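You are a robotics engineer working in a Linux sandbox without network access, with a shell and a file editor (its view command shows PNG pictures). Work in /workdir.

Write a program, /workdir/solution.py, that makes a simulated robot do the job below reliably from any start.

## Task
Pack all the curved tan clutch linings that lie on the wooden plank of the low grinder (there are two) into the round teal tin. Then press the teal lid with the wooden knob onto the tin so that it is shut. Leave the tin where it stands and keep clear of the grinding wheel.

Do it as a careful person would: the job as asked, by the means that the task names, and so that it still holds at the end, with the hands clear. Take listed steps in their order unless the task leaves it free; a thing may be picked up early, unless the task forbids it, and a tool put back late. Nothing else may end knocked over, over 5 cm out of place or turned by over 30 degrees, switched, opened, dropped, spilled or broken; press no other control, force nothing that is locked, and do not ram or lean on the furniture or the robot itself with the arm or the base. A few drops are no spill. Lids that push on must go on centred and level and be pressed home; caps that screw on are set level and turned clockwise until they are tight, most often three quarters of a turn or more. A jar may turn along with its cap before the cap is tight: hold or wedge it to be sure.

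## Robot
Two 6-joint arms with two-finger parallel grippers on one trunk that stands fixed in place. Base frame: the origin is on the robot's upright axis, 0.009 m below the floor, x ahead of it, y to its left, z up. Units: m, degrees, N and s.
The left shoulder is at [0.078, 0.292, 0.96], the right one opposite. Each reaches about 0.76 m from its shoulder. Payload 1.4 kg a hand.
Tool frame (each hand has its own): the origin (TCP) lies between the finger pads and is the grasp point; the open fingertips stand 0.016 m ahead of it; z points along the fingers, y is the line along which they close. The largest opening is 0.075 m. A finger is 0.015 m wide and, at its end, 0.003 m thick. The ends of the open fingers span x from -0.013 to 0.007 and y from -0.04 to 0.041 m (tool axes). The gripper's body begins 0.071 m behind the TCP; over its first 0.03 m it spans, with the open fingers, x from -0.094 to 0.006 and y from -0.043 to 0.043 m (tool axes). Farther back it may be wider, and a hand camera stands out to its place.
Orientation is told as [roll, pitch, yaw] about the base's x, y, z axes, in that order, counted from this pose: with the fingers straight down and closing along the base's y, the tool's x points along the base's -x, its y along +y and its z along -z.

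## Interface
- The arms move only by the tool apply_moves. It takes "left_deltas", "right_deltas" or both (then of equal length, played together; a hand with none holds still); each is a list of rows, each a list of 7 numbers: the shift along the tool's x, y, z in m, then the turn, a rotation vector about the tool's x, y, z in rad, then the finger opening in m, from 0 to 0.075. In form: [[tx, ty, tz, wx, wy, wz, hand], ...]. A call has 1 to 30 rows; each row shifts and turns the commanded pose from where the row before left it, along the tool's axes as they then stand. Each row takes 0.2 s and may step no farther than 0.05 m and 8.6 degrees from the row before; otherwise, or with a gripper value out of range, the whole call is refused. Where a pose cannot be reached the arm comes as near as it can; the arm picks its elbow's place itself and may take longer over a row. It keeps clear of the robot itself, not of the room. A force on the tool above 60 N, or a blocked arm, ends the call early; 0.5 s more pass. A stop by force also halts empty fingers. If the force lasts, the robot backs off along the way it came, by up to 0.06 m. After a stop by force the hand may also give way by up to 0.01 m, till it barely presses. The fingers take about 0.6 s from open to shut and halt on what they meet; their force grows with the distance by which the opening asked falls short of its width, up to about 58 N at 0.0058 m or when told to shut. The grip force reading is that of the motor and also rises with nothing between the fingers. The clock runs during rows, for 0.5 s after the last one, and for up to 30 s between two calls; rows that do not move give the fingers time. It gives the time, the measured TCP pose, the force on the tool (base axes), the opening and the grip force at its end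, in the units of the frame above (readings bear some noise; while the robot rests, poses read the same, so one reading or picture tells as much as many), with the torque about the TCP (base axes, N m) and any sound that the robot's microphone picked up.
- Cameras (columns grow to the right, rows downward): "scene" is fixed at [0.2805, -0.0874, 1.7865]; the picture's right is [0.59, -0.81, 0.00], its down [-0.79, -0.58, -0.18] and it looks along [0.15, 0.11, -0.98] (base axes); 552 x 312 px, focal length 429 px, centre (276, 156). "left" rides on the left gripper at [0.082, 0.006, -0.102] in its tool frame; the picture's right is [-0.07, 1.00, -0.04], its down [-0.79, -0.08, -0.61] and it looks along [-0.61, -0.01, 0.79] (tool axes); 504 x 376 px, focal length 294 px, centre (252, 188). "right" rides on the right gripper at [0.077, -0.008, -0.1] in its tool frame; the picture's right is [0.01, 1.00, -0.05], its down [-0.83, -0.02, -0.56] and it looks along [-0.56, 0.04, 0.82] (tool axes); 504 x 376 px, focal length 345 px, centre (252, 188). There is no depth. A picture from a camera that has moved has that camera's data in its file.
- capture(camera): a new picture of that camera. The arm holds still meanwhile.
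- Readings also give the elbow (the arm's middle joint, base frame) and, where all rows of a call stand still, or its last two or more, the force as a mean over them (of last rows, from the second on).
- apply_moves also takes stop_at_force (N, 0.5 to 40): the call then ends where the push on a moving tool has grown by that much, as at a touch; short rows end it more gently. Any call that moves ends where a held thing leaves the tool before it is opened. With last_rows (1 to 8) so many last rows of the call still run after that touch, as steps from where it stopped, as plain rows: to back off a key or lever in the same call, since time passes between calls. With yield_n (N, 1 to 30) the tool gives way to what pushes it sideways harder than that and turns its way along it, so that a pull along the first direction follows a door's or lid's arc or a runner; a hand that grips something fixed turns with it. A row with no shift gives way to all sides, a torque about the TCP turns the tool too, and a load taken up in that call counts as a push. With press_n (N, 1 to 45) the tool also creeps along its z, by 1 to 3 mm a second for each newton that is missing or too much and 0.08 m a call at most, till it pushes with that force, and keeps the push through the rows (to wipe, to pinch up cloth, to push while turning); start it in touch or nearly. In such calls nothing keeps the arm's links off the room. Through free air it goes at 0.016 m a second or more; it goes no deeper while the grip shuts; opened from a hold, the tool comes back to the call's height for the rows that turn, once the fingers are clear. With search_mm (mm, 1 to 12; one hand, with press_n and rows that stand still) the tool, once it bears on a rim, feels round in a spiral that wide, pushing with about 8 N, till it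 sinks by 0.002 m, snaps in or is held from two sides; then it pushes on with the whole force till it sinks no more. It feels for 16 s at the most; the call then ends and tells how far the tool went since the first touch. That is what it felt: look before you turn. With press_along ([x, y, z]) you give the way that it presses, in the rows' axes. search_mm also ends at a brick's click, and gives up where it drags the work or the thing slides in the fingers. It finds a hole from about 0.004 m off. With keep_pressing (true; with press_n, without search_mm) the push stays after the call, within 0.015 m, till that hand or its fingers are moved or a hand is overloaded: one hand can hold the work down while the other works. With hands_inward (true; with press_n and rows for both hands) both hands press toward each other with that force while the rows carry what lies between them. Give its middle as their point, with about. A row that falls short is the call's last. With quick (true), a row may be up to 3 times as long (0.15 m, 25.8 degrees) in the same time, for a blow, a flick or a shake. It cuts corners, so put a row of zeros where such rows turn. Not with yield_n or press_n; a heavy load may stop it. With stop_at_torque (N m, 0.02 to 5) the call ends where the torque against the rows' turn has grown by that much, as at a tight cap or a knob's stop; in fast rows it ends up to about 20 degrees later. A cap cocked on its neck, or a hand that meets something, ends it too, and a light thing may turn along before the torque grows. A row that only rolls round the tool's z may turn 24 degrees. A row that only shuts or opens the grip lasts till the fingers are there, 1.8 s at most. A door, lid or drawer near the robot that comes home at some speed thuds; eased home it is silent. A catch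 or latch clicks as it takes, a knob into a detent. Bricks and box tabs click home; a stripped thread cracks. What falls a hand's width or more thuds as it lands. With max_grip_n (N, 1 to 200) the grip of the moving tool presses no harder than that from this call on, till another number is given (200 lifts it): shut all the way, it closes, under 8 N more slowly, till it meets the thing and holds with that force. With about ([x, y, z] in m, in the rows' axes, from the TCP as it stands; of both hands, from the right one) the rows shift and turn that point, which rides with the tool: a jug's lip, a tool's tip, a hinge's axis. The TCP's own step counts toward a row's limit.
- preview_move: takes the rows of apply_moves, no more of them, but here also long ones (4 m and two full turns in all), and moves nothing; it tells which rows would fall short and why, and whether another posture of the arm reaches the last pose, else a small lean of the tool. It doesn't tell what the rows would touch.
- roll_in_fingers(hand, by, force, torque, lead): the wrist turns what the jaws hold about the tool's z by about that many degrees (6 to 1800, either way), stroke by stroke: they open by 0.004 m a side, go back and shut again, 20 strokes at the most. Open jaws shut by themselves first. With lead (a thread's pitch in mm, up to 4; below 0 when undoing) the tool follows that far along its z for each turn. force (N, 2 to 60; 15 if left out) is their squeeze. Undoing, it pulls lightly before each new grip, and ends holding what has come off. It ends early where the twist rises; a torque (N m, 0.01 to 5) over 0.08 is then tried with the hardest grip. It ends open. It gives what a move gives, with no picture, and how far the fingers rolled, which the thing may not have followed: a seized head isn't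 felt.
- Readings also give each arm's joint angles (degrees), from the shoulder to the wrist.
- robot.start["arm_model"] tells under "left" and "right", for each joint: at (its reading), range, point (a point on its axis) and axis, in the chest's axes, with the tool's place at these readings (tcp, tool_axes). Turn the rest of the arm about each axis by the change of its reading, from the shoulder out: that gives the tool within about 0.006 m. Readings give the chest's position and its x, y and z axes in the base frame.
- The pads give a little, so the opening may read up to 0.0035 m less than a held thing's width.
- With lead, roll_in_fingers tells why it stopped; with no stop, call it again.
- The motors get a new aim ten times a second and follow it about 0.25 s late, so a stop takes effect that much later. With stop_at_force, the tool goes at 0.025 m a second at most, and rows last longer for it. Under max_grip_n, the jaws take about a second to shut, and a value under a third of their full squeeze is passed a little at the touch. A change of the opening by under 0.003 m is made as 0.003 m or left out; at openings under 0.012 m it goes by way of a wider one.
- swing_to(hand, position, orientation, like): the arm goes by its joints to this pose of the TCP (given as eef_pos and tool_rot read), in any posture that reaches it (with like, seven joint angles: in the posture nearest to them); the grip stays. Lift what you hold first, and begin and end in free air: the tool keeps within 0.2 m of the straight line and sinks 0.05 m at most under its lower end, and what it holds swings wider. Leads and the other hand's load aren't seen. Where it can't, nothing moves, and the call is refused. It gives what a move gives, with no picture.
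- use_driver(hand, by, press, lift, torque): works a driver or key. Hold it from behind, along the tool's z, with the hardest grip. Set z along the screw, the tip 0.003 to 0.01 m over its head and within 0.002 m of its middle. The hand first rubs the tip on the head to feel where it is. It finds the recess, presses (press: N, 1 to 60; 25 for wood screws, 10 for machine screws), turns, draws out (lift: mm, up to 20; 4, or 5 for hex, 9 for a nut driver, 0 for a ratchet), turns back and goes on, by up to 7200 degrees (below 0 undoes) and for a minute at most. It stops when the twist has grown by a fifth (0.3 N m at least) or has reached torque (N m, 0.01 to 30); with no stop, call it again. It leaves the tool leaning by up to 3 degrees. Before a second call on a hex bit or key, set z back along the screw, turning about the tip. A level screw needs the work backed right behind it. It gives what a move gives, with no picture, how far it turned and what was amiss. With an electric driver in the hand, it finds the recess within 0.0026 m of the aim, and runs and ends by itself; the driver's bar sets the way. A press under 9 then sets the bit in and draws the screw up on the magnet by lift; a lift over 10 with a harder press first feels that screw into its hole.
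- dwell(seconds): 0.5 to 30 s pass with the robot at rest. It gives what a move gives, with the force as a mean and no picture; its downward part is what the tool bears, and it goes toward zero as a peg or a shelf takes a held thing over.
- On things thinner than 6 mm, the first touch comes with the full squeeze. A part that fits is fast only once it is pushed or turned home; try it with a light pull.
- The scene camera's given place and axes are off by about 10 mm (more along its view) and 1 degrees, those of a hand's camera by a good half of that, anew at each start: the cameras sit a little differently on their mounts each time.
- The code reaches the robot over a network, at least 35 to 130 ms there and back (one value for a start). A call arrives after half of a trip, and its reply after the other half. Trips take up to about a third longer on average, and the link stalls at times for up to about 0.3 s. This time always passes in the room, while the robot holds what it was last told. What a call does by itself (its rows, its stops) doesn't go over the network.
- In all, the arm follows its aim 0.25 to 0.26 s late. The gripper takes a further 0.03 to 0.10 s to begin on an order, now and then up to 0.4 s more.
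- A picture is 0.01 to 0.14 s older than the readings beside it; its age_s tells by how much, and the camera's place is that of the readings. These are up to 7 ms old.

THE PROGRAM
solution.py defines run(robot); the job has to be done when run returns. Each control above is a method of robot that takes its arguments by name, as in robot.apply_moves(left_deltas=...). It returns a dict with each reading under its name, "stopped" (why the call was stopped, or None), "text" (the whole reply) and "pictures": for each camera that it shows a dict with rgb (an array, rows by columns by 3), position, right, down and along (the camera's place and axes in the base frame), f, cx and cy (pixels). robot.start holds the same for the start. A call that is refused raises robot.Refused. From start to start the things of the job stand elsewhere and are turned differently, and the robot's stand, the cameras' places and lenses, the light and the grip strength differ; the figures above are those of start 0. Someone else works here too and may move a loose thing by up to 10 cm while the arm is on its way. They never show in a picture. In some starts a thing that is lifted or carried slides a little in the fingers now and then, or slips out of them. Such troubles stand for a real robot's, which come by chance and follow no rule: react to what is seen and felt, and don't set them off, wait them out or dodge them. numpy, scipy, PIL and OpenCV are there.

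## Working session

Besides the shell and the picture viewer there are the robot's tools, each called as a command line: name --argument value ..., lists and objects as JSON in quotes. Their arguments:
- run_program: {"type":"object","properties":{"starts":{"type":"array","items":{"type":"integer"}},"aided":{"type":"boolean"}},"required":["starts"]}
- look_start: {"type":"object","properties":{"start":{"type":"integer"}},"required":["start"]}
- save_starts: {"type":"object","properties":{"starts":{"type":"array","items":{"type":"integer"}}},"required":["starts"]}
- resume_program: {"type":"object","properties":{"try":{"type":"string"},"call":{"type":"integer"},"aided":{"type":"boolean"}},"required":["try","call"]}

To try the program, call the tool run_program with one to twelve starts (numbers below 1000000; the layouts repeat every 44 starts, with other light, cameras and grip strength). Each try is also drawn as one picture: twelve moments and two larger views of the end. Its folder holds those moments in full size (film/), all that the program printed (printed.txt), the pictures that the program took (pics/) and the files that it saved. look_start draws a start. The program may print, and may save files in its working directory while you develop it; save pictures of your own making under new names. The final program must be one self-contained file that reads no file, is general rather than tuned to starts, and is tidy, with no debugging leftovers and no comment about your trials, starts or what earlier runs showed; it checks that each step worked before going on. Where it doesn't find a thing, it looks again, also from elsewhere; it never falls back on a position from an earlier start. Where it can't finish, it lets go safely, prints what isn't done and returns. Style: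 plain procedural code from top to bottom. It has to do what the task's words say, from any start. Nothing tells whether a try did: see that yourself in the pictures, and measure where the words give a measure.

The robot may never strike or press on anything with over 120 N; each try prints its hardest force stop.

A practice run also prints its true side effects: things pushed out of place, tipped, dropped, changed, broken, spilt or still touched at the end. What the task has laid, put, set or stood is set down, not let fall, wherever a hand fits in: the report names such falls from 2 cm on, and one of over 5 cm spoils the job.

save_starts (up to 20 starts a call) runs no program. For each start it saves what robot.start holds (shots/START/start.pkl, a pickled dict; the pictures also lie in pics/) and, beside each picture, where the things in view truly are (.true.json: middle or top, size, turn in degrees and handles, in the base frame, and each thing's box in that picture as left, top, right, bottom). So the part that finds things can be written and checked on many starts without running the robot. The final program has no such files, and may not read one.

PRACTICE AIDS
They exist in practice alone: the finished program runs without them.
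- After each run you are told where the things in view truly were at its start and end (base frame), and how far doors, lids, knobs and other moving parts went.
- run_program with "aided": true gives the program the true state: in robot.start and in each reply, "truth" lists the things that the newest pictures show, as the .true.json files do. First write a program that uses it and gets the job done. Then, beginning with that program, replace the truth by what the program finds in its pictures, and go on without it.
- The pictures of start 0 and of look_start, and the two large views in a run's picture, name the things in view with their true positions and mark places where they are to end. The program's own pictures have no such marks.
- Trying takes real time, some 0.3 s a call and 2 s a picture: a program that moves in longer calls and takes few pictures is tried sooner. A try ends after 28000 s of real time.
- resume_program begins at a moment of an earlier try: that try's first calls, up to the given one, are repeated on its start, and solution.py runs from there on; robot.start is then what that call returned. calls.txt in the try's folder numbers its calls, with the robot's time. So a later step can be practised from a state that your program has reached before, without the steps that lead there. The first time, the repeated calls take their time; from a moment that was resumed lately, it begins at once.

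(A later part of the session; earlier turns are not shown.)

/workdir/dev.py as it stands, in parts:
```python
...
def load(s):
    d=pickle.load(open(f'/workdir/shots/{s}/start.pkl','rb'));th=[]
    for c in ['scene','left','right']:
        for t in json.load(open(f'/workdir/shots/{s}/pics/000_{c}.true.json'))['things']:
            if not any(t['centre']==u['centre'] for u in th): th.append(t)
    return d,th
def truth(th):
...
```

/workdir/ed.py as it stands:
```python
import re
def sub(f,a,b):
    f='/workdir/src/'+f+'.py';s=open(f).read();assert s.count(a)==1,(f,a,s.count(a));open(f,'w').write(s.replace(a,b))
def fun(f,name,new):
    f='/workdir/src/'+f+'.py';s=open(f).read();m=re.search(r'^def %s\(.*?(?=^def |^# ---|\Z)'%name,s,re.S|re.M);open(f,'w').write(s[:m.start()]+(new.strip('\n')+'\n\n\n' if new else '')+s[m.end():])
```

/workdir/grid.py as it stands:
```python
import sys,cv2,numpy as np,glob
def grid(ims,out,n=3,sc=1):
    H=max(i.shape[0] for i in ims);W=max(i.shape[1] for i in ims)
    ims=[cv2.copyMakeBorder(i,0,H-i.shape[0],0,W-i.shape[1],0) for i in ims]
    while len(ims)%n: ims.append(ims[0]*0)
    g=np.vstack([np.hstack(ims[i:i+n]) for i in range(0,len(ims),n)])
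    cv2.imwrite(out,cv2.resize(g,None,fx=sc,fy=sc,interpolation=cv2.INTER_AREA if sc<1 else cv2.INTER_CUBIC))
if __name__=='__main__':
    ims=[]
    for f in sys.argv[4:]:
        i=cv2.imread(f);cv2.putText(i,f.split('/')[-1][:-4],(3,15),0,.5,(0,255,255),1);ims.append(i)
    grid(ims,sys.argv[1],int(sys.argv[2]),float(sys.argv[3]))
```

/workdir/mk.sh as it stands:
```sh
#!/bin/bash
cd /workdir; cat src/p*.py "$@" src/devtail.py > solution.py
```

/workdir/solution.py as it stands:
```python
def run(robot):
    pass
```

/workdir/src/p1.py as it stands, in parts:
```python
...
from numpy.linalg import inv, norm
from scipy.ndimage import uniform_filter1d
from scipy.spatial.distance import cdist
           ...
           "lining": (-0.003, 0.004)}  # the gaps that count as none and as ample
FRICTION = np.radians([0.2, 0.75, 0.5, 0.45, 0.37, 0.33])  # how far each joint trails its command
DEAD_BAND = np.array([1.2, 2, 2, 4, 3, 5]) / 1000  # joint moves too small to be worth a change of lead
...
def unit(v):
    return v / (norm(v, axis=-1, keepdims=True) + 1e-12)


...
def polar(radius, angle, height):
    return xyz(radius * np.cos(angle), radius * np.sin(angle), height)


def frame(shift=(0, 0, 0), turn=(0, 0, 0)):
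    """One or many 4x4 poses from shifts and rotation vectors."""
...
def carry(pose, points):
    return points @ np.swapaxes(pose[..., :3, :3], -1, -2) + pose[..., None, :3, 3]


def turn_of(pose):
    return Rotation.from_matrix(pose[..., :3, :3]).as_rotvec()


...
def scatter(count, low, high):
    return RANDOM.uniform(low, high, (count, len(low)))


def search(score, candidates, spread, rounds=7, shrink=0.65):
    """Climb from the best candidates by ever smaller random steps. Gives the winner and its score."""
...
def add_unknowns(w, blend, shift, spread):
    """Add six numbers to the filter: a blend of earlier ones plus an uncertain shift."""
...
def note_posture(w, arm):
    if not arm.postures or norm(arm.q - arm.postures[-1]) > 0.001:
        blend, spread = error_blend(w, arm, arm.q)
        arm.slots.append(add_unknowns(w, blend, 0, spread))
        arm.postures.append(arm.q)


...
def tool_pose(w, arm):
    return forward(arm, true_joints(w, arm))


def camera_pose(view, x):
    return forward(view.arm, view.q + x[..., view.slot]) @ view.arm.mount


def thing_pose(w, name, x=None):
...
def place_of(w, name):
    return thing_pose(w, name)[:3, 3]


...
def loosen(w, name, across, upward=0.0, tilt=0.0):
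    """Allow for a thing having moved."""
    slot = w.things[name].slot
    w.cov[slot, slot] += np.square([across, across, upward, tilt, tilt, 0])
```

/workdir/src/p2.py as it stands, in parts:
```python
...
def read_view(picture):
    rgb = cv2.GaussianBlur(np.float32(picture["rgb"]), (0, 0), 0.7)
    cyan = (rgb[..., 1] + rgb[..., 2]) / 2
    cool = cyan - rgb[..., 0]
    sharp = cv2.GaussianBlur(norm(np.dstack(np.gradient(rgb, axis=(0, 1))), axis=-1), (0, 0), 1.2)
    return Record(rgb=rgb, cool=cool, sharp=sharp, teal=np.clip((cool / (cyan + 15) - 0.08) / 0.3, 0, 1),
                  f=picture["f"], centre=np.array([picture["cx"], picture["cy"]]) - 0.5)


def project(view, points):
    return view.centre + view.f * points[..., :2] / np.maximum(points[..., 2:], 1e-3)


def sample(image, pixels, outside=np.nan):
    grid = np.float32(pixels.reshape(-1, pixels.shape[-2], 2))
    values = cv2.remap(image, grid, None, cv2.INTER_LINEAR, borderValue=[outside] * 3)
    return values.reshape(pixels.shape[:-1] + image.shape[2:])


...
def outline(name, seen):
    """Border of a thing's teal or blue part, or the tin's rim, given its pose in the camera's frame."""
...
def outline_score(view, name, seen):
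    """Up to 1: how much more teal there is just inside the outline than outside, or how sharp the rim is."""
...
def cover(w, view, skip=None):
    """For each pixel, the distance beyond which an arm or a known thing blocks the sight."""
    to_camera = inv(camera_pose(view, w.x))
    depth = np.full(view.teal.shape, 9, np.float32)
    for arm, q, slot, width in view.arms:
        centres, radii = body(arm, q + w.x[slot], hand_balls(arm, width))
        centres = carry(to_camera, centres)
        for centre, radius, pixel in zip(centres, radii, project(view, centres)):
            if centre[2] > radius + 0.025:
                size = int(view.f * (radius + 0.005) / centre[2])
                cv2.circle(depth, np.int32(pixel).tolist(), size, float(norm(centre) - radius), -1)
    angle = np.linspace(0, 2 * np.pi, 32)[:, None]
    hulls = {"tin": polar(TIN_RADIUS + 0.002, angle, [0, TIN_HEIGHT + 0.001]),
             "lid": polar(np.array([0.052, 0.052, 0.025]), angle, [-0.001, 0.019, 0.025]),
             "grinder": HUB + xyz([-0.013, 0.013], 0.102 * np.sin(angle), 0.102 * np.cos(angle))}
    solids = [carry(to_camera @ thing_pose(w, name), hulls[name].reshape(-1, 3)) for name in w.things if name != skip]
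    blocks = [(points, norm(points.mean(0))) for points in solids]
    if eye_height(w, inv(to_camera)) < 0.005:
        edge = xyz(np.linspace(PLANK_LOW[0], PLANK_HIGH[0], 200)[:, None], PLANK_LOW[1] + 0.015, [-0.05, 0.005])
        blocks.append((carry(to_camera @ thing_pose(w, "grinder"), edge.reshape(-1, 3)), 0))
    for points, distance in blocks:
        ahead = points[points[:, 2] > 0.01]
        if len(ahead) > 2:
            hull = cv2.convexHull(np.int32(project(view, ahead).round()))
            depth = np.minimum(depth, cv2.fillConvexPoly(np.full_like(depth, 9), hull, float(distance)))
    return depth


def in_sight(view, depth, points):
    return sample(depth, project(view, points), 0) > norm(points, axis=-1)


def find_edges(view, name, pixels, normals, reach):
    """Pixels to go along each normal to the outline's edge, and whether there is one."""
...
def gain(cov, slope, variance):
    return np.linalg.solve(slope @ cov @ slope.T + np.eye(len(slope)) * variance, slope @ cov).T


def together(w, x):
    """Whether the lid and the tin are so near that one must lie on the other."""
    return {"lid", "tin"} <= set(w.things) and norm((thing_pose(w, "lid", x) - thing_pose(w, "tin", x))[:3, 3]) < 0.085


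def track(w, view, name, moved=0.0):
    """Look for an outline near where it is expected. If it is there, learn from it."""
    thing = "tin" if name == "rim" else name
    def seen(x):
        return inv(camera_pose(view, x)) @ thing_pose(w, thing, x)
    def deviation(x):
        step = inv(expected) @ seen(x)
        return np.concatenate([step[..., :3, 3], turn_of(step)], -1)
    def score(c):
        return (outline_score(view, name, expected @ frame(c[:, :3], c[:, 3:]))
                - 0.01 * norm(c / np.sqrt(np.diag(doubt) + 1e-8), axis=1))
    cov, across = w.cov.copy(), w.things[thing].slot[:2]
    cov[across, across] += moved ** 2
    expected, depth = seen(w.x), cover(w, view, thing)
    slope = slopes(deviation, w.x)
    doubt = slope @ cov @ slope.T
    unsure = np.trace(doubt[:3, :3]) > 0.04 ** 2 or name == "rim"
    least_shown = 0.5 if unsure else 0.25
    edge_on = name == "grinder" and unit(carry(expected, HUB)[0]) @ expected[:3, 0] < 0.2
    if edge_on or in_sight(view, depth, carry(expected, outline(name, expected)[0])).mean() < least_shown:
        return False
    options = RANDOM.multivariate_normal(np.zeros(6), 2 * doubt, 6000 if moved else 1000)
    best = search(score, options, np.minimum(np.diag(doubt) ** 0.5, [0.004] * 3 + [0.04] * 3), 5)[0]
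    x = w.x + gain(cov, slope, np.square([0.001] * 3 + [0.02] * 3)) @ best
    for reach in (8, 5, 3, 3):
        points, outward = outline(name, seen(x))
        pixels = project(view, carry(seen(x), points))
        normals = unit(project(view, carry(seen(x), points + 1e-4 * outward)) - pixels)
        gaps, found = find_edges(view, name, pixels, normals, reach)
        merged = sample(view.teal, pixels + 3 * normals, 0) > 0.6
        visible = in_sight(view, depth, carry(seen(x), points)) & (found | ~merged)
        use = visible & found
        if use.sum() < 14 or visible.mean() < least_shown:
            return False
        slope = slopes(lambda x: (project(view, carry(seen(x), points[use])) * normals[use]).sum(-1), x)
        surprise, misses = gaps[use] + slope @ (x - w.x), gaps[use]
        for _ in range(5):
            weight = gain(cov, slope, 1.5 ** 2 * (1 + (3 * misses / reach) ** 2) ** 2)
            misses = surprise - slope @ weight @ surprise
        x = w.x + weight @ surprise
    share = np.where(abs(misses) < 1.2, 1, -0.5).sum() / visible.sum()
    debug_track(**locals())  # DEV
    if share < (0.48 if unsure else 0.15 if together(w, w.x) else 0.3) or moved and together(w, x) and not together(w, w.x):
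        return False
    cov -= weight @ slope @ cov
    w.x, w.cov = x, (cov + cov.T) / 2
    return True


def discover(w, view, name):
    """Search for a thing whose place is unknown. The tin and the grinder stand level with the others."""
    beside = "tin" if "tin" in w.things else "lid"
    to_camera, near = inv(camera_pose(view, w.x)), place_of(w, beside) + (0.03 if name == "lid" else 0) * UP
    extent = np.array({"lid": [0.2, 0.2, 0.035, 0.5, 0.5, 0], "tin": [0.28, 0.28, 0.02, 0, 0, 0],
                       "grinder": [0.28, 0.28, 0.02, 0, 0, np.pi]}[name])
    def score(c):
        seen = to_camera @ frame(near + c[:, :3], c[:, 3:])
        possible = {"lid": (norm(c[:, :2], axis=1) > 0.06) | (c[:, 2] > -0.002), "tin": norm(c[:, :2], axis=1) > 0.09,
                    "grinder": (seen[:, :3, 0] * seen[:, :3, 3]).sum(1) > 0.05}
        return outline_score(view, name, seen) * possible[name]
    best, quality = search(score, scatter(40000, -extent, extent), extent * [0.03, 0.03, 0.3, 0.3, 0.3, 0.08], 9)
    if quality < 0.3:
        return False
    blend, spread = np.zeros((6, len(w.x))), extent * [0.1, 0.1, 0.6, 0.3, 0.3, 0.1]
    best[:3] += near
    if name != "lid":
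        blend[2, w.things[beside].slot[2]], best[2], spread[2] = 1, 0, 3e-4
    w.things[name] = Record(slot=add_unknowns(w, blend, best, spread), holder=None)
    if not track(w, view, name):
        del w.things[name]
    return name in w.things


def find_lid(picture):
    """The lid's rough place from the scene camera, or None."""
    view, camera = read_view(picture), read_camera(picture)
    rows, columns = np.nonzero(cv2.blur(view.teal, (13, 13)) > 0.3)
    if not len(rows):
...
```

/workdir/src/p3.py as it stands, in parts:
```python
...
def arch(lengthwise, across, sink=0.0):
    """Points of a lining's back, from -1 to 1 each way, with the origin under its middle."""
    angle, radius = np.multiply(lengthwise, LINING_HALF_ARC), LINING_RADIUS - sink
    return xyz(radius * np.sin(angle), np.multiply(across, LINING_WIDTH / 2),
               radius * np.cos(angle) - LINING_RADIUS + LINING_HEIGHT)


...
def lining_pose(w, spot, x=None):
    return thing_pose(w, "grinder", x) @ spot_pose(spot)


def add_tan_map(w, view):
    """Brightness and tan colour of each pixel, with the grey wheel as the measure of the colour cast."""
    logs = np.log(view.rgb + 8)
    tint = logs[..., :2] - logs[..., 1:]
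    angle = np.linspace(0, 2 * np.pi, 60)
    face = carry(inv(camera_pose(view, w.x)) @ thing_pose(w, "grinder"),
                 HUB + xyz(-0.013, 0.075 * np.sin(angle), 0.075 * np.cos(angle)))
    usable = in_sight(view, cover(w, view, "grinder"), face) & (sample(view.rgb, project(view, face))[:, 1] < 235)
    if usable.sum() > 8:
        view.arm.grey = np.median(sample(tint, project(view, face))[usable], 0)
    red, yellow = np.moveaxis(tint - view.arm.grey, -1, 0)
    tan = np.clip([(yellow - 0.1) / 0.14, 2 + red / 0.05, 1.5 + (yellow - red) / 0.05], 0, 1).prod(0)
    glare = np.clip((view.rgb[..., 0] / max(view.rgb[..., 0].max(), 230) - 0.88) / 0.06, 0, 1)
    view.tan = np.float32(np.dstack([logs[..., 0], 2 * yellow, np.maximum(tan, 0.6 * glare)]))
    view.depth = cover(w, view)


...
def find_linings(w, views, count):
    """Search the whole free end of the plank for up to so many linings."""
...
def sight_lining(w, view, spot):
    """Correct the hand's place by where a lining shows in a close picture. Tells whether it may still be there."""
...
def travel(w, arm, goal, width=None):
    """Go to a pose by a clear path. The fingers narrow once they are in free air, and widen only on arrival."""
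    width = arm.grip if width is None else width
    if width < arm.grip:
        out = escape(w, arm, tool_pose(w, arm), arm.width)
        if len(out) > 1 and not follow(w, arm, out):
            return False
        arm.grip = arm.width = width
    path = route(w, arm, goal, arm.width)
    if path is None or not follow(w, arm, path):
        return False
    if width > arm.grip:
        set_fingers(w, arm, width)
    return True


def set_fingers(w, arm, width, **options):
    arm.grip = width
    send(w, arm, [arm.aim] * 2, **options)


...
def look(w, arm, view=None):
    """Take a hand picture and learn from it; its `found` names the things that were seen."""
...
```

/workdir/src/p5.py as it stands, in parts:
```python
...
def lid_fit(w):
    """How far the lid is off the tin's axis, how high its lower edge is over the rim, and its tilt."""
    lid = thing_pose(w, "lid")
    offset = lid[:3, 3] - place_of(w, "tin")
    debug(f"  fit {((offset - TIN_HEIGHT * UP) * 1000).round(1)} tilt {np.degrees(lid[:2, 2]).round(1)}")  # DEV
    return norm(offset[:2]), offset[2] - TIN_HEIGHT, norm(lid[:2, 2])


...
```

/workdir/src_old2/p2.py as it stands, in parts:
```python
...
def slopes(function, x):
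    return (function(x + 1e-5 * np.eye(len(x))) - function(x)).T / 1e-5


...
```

```bash
cd /workdir && cat > e.py <<'E'
from ed import *
sub('p3','''        arm.grip = arm.width = width
''','''        set_fingers(w, arm, width, max_grip_n=200)
''')
E
python3 e.py; ./mk.sh; cat > dumpev.py <<'E'
# dump the filter's events of some runs
import pickle,os,sys,numpy as np
class Stop(BaseException): pass
def dump(run):
    L=pickle.load(open(run+'/log.pkl','rb'));G={'__name__':'sol'};exec(compile(open(run+'/solution.py').read(),run+'/solution.py','exec'),G);S=[]
    class Fake:
        start=L[0][2];Refused=KeyError;i=0
        def __getattr__(s,n):
            def f(**k):
                s.i+=1
                if s.i>=len(L) or L[s.i][0]!=n: raise Stop
                G['LOG'].append(L[s.i]);return L[s.i][2]
            return f
    G['debug']=lambda *a:None;G['debug_track']=lambda **k:None;G['print']=lambda *a:None;F=Fake()
    def hook(n,extra):
        old=G[n]
        def f(w,*a):
            if w is G['WORLD'][0]:
                if not S: w.robot=None;S.append(pickle.dumps(w));w.robot=F
                S.append((n,F.i,[(x.q,x.width) for x in w.arms],[s.copy() for s in w.linings],extra(w,*a)))
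            r=old(w,*a)
            if n=='look': r.i=F.i
            return r
        G[n]=f
    hook('look',lambda w,a:(a.hand,L[F.i+1][2]['pictures'][a.hand]))
    hook('loosen',lambda w,*a:(a,'lid' in w.things and w.things['lid'].holder and w.things['lid'].holder.hand))
    hook('release_lid',lambda w,a:(a.hand,G['holds'](a)))
    hook('sight_lining',lambda w,v,s:s.copy())
    hook('find_linings',lambda w,V,c:([v.i for v in V],c))
    try: G['real_run'](F)
    except Stop: pass
    os.makedirs('events',exist_ok=True);pickle.dump(S,open('events/'+os.path.basename(run)+'.pkl','wb'));print(run,len(S),end='; ')
for r in sys.argv[1:]: dump(r)
E
export OMP_NUM_THREADS=1; ls -d runs/036* runs/033* runs/032* | xargs -P2 -n1 python3 dumpev.py 2>&1 | tail -5
```

```text
Still running in the background as job /tmp/bash_jobs.1000/36979cde1ebb (pid 9284).
```

```bash
cd /workdir && cp src/p2.py p2_before.py && cat > e.py <<'E'
from ed import *
sub('p1','from scipy.ndimage','from scipy.linalg import block_diag\nfrom scipy.ndimage')
sub('p2','''    return Record(rgb=rgb, cool=cool, sharp=sharp, teal=np.clip((cool / (cyan + 15) - 0.08) / 0.3, 0, 1),
                  f=''','''    teal = np.clip((cool / (np.minimum(cyan, 150) + 15) - 0.08) / 0.3, 0, 1)
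    return Record(rgb=rgb, cool=cool, sharp=sharp, teal=teal,
                  f=''')
sub('p2','''    solids = [carry(to_camera @ thing_pose(w, name), hulls[name].reshape(-1, 3)) for name in w.things if name != skip]
''','''    poses = [(name, thing_pose(w, name)) for name in w.things] + [("lining", lining_pose(w, spot)) for spot in w.linings]
    solids = [carry(to_camera @ pose, hulls[name].reshape(-1, 3)) for name, pose in poses if name != skip]
''')
sub('p2','''             "grinder": HUB + xyz([-0.013, 0.013]''','''             "lining": arch(np.linspace(-1.1, 1.1, 7)[:, None], [-1.2, 1.2], -0.003),
             "grinder": HUB + xyz([-0.013, 0.013]''')
sub('p3','view.depth = cover(w, view)','view.depth = cover(w, view, "lining")')
fun('p2','track','''
def track(w, view, name, moved=0.0):
    """Look for an outline near where it is expected. If it is there, learn from it.

    Six more unknowns stand for this one picture's own error, which is largest in depth.
    """
    thing = "tin" if name == "rim" else name
    def seen(x):
        pose = inv(camera_pose(view, x)) @ thing_pose(w, thing, x[..., :-6])
        return frame(x[..., -6:-3] * [1, 1, 0] + x[..., -4:-3] * pose[..., :3, 3]) @ pose @ frame(turn=x[..., -3:])
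    def deviation(x):
        step = inv(expected) @ seen(x)
        return np.concatenate([step[..., :3, 3], turn_of(step)], -1)
    def oddness(c):
        return np.sqrt((c @ inv(doubt + 1e-7 * np.eye(6)) * c).sum(-1))
    def score(c):
        return outline_score(view, name, expected @ frame(c[:, :3], c[:, 3:])) - 0.01 * oddness(c)
    prior, cov = np.r_[w.x, np.zeros(6)], block_diag(w.cov, np.diag(PICTURE_ERROR ** 2))
    across = w.things[thing].slot[:2]
    cov[across, across] += moved ** 2
    expected, depth = seen(prior), cover(w, view, thing)
    slope = slopes(deviation, prior)
    doubt = slope @ cov @ slope.T
    unsure = np.trace(doubt[:3, :3]) > 0.04 ** 2 or name == "rim"
    least_shown = 0.5 if unsure else 0.25
    edge_on = name == "grinder" and unit(carry(expected, HUB)[0]) @ expected[:3, 0] < 0.2
    if edge_on or in_sight(view, depth, carry(expected, outline(name, expected)[0])).mean() < least_shown:
        return False
    options = RANDOM.multivariate_normal(np.zeros(6), 2 * doubt, 6000 if moved else 1000)
    best = search(score, options, np.minimum(np.diag(doubt) ** 0.5, [0.004] * 3 + [0.04] * 3), 5)[0]
    x = prior + gain(cov, slope, np.square([0.001] * 3 + [0.02] * 3)) @ best
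    for reach in (8, 5, 3, 3):
        points, outward = outline(name, seen(x))
        pixels = project(view, carry(seen(x), points))
        normals = unit(project(view, carry(seen(x), points + 1e-4 * outward)) - pixels)
        gaps, found = find_edges(view, name, pixels, normals, reach)
        merged = sample(view.teal, pixels + 3 * normals, 0) > 0.6
        visible = in_sight(view, depth, carry(seen(x), points)) & (found | ~merged)
        use = visible & found
        if use.sum() < 14 or visible.mean() < least_shown:
            return False
        slope = slopes(lambda x: (project(view, carry(seen(x), points[use])) * normals[use]).sum(-1), x)
        surprise, misses = gaps[use] + slope @ (x - prior), gaps[use]
        for _ in range(5):
            weight = gain(cov, slope, 1.5 ** 2 * (1 + (3 * misses / reach) ** 2) ** 2)
            misses = surprise - slope @ weight @ surprise
        x = prior + weight @ surprise
    share = np.where(abs(misses) < 1.2, 1, -0.5).sum() / visible.sum()
    odd = oddness(deviation(x))
    debug_track(**locals())  # DEV
    if share < (0.48 if unsure else 0.15 if together(w, w.x) else 0.3) or moved and together(w, x[:-6]) and not together(w, w.x):
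        return False
    cov -= weight @ slope @ cov
    w.x, w.cov = x[:-6], (cov + cov.T)[:-6, :-6] / 2
    return True
''')
sub('p1','FRICTION = np','PICTURE_ERROR = np.array([0.0005, 0.0005, 0.007, 0.015, 0.015, 0.015])  # of one outline: across, in scale, in turn\nFRICTION = np')
fun('p2','discover','''
def discover(w, view, name):
    """Search for a thing whose place is unknown. The tin and the grinder stand level with the others."""
    beside = "tin" if "tin" in w.things else "lid"
    to_camera, near = inv(camera_pose(view, w.x)), place_of(w, beside) + (0.03 if name == "lid" else 0) * UP
    extent = np.array({"lid": [0.2, 0.2, 0.035, 0.5, 0.5, 0], "tin": [0.28, 0.28, 0.02, 0, 0, 0],
                       "grinder": [0.28, 0.28, 0.02, 0, 0, np.pi]}[name])
    unclaimed = Record(**dict(vars(view), teal=np.where(cover(w, view) < 9, np.nan, view.teal)))
    def score(c):
        seen = to_camera @ frame(near + c[:, :3], c[:, 3:])
        if name == "lid":
            dome = sample(view.teal, project(view, carry(seen, polar(0.03, np.arange(12) * np.pi / 6, 0.018))), 0)
            return outline_score(view, name, seen) * ((dome > 0.3).mean(1) > 0.7) * ((norm(c[:, :2], axis=1) > 0.06) | (c[:, 2] > 0))
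        possible = norm(c[:, :2], axis=1) > 0.09 if name == "tin" else (seen[:, :3, 0] * seen[:, :3, 3]).sum(1) > 0.05
        return outline_score(unclaimed, name, seen) * possible
    best, quality = search(score, scatter(40000, -extent, extent), extent * [0.03, 0.03, 0.3, 0.3, 0.3, 0.08], 9)
    debug(f"discover {name} {quality:.2f}")  # DEV
    if quality < 0.2:
        return False
    blend, spread = np.zeros((6, len(w.x))), extent * [0.1, 0.1, 0.6, 0.3, 0.3, 0.1]
    best[:3] += near
    if name != "lid":
        blend[2, w.things[beside].slot[2]], best[2], spread[2] = 1, 0, 3e-4
    w.things[name] = Record(slot=add_unknowns(w, blend, best, spread), holder=None)
    if not track(w, view, name):
        del w.things[name]
    return name in w.things
''')
E
python3 e.py; cat > evalf.py <<'E'
# evalf.py tag "setup code" files... : replays the filter's events with the present code
from dev import *
tag=sys.argv[1];exec(sys.argv[2]);OUT={}
def debug_track(**k): TR.append((k['name'],k['moved'],k['share'],k.get('odd',0),k['visible'].sum()))
def debug(t,*a):
    if t.startswith(('close','discover','second')): R['txt'].append((i,t))
for f in sys.argv[3:]:
    S=pickle.load(open(f,'rb'));w=pickle.loads(S[0]);V={};R=OUT[f[7:-4]]=dict(looks=[],lin=[],txt=[],fit=[]);lay=int(f.split('start')[1][:-4])%44
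    T=truth(load(lay)[1]);G=inv(frame(T['grinder'][:3],T['grinder'][3:]));true=np.array([carry(G,q[:3])[0,:2] for q in T['lin']]);first=True
    for n,i,Q,lin,e in S[1:]:
        for a,(q,wd) in zip(w.arms,Q): a.q=q;a.width=wd
        w.linings=lin if 'grinder' in w.things else []
        if n=='look':
            a=w.arms[e[0]=='right'];TR=[];b=tool_pose(w,a);v=V[i+1]=look(w,a,read_view(e[1]));R['looks'].append((i+1,e[0],v.found,TR,norm((tool_pose(w,a)-b)[:3,3]),together(w,w.x)))
            if together(w,w.x): R['fit'].append((i+1,lid_fit(w)))
        elif n=='loosen':
            if e[1] and 'lid' in w.things and not w.things['lid'].holder:
                a=w.arms[e[1]=='right'];note_posture(w,a);w.things['lid'].anchor=inv(tool_pose(w,a));w.things['lid'].holder=a
            if e[0][0] in w.things: loosen(w,*e[0])
        elif n=='release_lid' and 'lid' in w.things:
            p=thing_pose(w,'lid');del w.things['lid']
            if e[1]: w.things['lid']=Record(slot=add_unknowns(w,np.zeros((6,len(w.x))),[*p[:3,3],*np.cross(UP,p[:3,2])],[.003,.003,.004,.06,.06,0]),holder=None)
        elif n=='sight_lining':
            if 'grinder' in w.things and len(mine): sight_lining(w,v,mine[np.argmin([norm(s[:2]-e[:2]) for s in mine])])
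        elif n=='find_linings' and 'grinder' in w.things:
            find_linings(w,[V[k] for k in e[0] if hasattr(V[k],'tan')],e[1]);mine=w.linings
            if first: R['lin']=[norm(true-s[:2],axis=1).min() for s in mine];first=False
pickle.dump(OUT,open(f'ev_{tag}.pkl','wb'))
E
cat > ev.sh <<'E'
#!/bin/bash
export OMP_NUM_THREADS=1; F=(events/*.pkl); A=(); B=(); for k in ${!F[@]}; do ((k%2)) && A+=(${F[k]}) || B+=(${F[k]}); done
python3 evalf.py $1a "$2" ${A[@]} & python3 evalf.py $1b "$2" ${B[@]}; wait; python3 evs.py $1
E
chmod +x ev.sh; cat > evs.py <<'E'
import pickle,sys,numpy as np
np.set_printoptions(precision=1,suppress=True,linewidth=200)
O={**pickle.load(open(f'ev_{sys.argv[1]}a.pkl','rb')),**pickle.load(open(f'ev_{sys.argv[1]}b.pkl','rb'))};P=lambda v:np.percentile(v,[50,90,98,100])
print('spot err',P([e*1000 for r in O.values() for e in r['lin']]),sum(len(r['lin']) for r in O.values()))
print('close off',P([float(t.split()[-1]) for r in O.values() for i,t in r['txt'] if t[0]=='c']))
F=np.array([r['fit'][-1][1] for k,r in O.items() if r['fit'] and '4580' not in k]);print('final offset',P(F[:,0]*1000),'height',np.percentile(F[:,1]*1000,[0,10,50,90,100]),'tilt',P(np.degrees(F[:,2])))
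print('shift',P([l[4]*1000 for r in O.values() for l in r['looks'][3:]]),[(k,l[0],round(l[4]*1000)) for k,r in O.items() for l in r['looks'][3:] if l[4]>.012])
for n in('tin','lid','grinder'):
    A=[(k,l) for k,r in O.items() for l in r['looks'] if any(t[0]==n for t in l[3])];print(n,len(A),'failed',[(k[:3]+k[9:],l[0]) for k,l in A if n not in l[2]])
print('second',[(k[:3]+k[9:],i,t.split()[-1]) for k,r in O.items() for i,t in r['txt'] if t[0]=='s'])
print('odd',P([t[3] for r in O.values() for l in r['looks'] for t in l[3] if t[2]>.3]),[(k[:3]+k[9:],l[0],t[0],round(float(t[2]),2),round(float(t[3]),1)) for k,r in O.items() for l in r['looks'] for t in l[3] if t[2]>.15 and t[3]>5])
E
cat /tmp/bash_jobs.1000/36979cde1ebb/rc; ls events | wc -l
```

```text
35cat: /tmp/bash_jobs.1000/36979cde1ebb/rc: No such file or directory
```

```bash
cd /workdir && time ./ev.sh old "exec(open('p2_before.py').read())" > ev_old.txt 2>&1; time ./ev.sh new "" > ev_new.txt 2>&1; cat ev_old.txt ev_new.txt | sed "s/'//g; s/, /,/g"
```

```text
spot err [1.3 2.4 3.1 4.1] 70
Traceback (most recent call last):
  File "/workdir/evs.py",line 5,in <module>
    print(close off,P([float(t.split()[-1]) for r in O.values() for i,t in r[txt] if t[0]==c]))
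                      ~^^^^^^^^^^^^^^^^^^^^^^^^^^^^^^^^^^^^^^^^^^^^^^^^^^^^^^^^^^^^^^^^^^^^^^^^^^^^^
  File "/workdir/evs.py",line 3,in <lambda>
    O={**pickle.load(open(fev_{sys.argv[1]}a.pkl,rb)),**pickle.load(open(fev_{sys.argv[1]}b.pkl,rb))};P=lambda v:np.percentile(v,[50,90,98,100])
                                                                                                                         ~~~~~~~~~~~~~^^^^^^^^^^^^^^^^^^
IndexError: index -1 is out of bounds for axis 0 with size 0
spot err [1.4 2.3 2.8 4.1] 68
Traceback (most recent call last):
  File "/workdir/evs.py",line 5,in <module>
    print(close off,P([float(t.split()[-1]) for r in O.values() for i,t in r[txt] if t[0]==c]))
                      ~^^^^^^^^^^^^^^^^^^^^^^^^^^^^^^^^^^^^^^^^^^^^^^^^^^^^^^^^^^^^^^^^^^^^^^^^^^^^^
  File "/workdir/evs.py",line 3,in <lambda>
    O={**pickle.load(open(fev_{sys.argv[1]}a.pkl,rb)),**pickle.load(open(fev_{sys.argv[1]}b.pkl,rb))};P=lambda v:np.percentile(v,[50,90,98,100])
                                                                                                                         ~~~~~~~~~~~~~^^^^^^^^^^^^^^^^^^
IndexError: index -1 is out of bounds for axis 0 with size 0
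real	3m54.023s
user	7m34.346s
sys	0m0.793s

real	3m55.715s
user	7m38.274s
sys	0m0.779s
```

```bash
cd /workdir && sed -i 's/^from dev import \*/exec(open("dev.py").read())/' evalf.py && ./ev.sh old "exec(open('p2_before.py').read())" > ev_old.txt 2>&1; ./ev.sh new "" > ev_new.txt 2>&1; cat ev_old.txt ev_new.txt | sed "s/'//g; s/, /,/g" | cut -c1-900
```

```text
spot err [1.5 2.4 2.9 4.8] 70
close off [ 0.9  3.5 17.6 19.6]
final offset [ 1.   2.5 19.8 38.2] height [-14.7 -14.1 -13.6 -12.6   4. ] tilt [ 1.   1.4 24.3 48.7]
shift [ 1.6  4.5  8.6 26.8] [(032_start4895,74,16),(033_start5165,14,14),(036_start5840,16,27),(032_start4760,19,17),(036_start6065,16,27)]
tin 828 failed [(0335345,40),(0335345,43),(0365255,12),(0324490,7),(0366065,73)]
lid 799 failed [(0324715,84),(0335165,64),(0365750,75),(0365840,79),(0365840,85),(0365840,88),(0365840,91),(0365840,94),(0364580,97),(0364580,102),(0364580,105),(0364580,108),(0364580,113),(0364580,140),(0364580,143),(0364580,150),(0364580,157),(0364580,160),(0365165,88),(0365795,70),(0365930,84)]
grinder 357 failed [(0324985,7),(0365255,7),(0365255,9),(0365255,12)]
second [(0324535,34,grinder),(0335075,11,grinder),(0335075,56,lid),(0335345,44,lid),(0365750,76,lid),(0324580,73,lid),(0364580,11,grinder),(0366065,30,tin)]
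odd [0. 0. 0. 0.] []
spot err [1.4 2.3 2.8 4.1] 68
close off [ 0.9  3.9 17.7 19.9]
final offset [1.1 2.2 4.4 6.3] height [-14.5 -14.2 -13.7 -12.8 -11.3] tilt [1.  1.8 2.8 3.7]
shift [ 1.4  4.3  8.6 31.4] [(032_start4895,74,16),(032_start4985,18,13),(032_start4985,39,14),(032_start4985,88,31),(033_start5165,14,18),(036_start5840,16,25),(032_start4760,19,16),(036_start6065,16,24)]
tin 823 failed [(0324445,7),(0324985,31),(0324985,36),(0365255,12),(0366020,7),(0324490,7),(0324760,7),(0365795,7)]
lid 797 failed [(0365750,72),(0324580,71),(0324580,82),(0324580,84),(0324580,92),(0364580,97),(0364580,102),(0364580,105),(0364580,113),(0364580,126),(0364580,132),(0364580,140),(0364580,150),(0364580,152),(0364580,157),(0364580,160),(0366065,23),(0366065,73)]
grinder 374 failed []
second [(0324715,61,grinder),(0324895,11,grinder),(0324985,59,tin),(0335075,11,grinder),(0365255,11,grinder),(0334580,48,tin),(0364580,11,grinder),(0365795,16,grinder)]
odd [0.6 1.1 1.7 4.9] []
```

```bash
cd /workdir && cat > evq.py <<'E'
import pickle,sys,numpy as np
O={**pickle.load(open(f'ev_{sys.argv[1]}a.pkl','rb')),**pickle.load(open(f'ev_{sys.argv[1]}b.pkl','rb'))}
for a in sys.argv[2:]:
    k,lo,hi=a.split(':');r=O[k[:3]+'_start'+k[3:]]
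    for l in r['looks']:
        if int(lo)<=l[0]<=int(hi): print(k,l[0],l[1][0],sorted(l[2]),' '.join(f'{t[0][:3]}:{t[2]:.2f}/{t[4]}/{t[3]:.1f}' for t in l[3]),round(l[4]*1000),[t for i,t in r['txt'] if i+1==l[0] and t[0]!='c' or i==l[0] and t[0]=='c'])
print([k for k,r in O.items() if len(r['lin'])<2])
for n in('tin','grinder','lid'): print(n,sorted(float(t.split()[-1]) for r in O.values() for i,t in r['txt'] if t.startswith('discover '+n)))
E
python3 evq.py new 0324445:0:9 0366020:0:9 0324760:0:9 0365255:0:20 0324985:0:40 | sed "s/'//g"; python3 grid.py g.png 3 0.9 runs/032_start4445/v007_left.jpg runs/036_start6020/v007_left.jpg runs/032_start4985/v007_left.jpg
```

```text
0324445 7 l [grinder, lid] lid:1.00/66/1.0 tin:0.22/60/0.9 gri:0.90/40/0.4 5 [discover tin 0.29, discover grinder 0.71]
0324445 9 l [grinder, lid, tin] gri:0.90/40/0.4 lid:0.89/66/0.4 tin:0.65/64/0.5 rim:0.90/39/1.0 2 [discover tin 0.55]
0366020 7 l [grinder, lid] lid:0.97/45/1.4 tin:0.28/59/0.7 gri:1.00/40/0.8 31 [discover tin 0.31, discover grinder 0.88]
0366020 9 l [grinder, lid, tin] gri:0.97/32/0.4 lid:1.00/66/0.7 tin:0.70/64/0.3 rim:1.00/40/0.4 4 [discover tin 0.61]
0324760 7 l [grinder, lid] lid:0.89/66/1.3 tin:0.33/60/0.3 gri:0.97/40/0.7 22 [discover tin 0.28, discover grinder 0.75]
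0324760 9 l [grinder, lid, tin] gri:0.90/30/0.5 lid:1.00/66/0.7 tin:0.71/64/0.3 rim:0.89/38/0.4 1 [discover tin 0.59]
0365255 7 l [grinder, lid, tin] lid:1.00/66/0.6 tin:0.76/64/0.5 gri:0.70/40/0.0 8 [discover tin 0.64, discover grinder 0.62]
0365255 9 l [grinder, lid, tin] gri:0.81/31/0.5 tin:0.78/64/0.5 lid:1.00/66/0.2 rim:0.97/40/0.3 3 []
0365255 12 r [grinder, lid] gri:0.46/40/0.7 tin:0.22/48/1.6 lid:1.00/53/0.4 gri:0.59/40/0.9 4 [second search found grinder]
0365255 15 l [grinder, lid, tin] gri:0.88/40/0.9 tin:0.65/51/0.7 lid:0.98/61/0.3 rim:0.95/40/0.5 6 []
0365255 17 l [grinder, lid, tin] gri:0.79/40/0.5 lid:1.00/55/0.5 rim:0.94/32/0.4 2 []
0365255 20 r [lid, tin] tin:0.48/49/0.6 lid:0.75/59/0.7 rim:1.00/40/0.5 3 []
0324985 7 l [grinder, lid, tin] lid:0.98/66/0.6 tin:0.83/42/3.6 gri:1.00/22/0.3 6 [discover tin 0.27, discover grinder 0.52]
0324985 9 l [grinder, tin] gri:1.00/29/0.6 tin:0.81/43/1.1 6 []
0324985 12 r [tin] tin:0.57/64/1.6 28 []
0324985 15 l [grinder, lid, tin] gri:1.00/40/0.4 tin:0.47/45/0.3 lid:0.73/24/0.3 1 []
0324985 18 r [tin] tin:0.59/56/2.2 13 []
0324985 20 r [tin] tin:0.46/52/1.6 12 []
0324985 22 r []  0 []
0324985 24 r []  0 []
0324985 31 r [] tin:0.37/45/2.0 0 []
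0324985 36 r [] tin:0.15/47/1.6 tin:0.32/46/2.1 0 []
0324985 39 r [tin] tin:0.18/63/1.9 14 []
[032_start4985, 036_start5255]
tin [0.27, 0.28, 0.29, 0.29, 0.29, 0.31, 0.43, 0.46, 0.46, 0.53, 0.53, 0.55, 0.56, 0.57, 0.57, 0.57, 0.58, 0.58, 0.58, 0.58, 0.58, 0.58, 0.59, 0.59, 0.6, 0.61, 0.61, 0.61, 0.61, 0.61, 0.62, 0.62, 0.62, 0.63, 0.63, 0.63, 0.64, 0.64, 0.64, 0.65, 0.65]
grinder [0.52, 0.58, 0.62, 0.63, 0.67, 0.67, 0.68, 0.69, 0.69, 0.71, 0.73, 0.73, 0.75, 0.76, 0.81, 0.81, 0.81, 0.82, 0.85, 0.85, 0.86, 0.87, 0.87, 0.87, 0.88, 0.88, 0.88, 0.88, 0.89, 0.89, 0.91, 0.92, 0.92, 0.92, 0.93, 0.93]
lid [0.33, 0.37, 0.38, 0.38, 0.43, 0.44, 0.5, 0.89]
```

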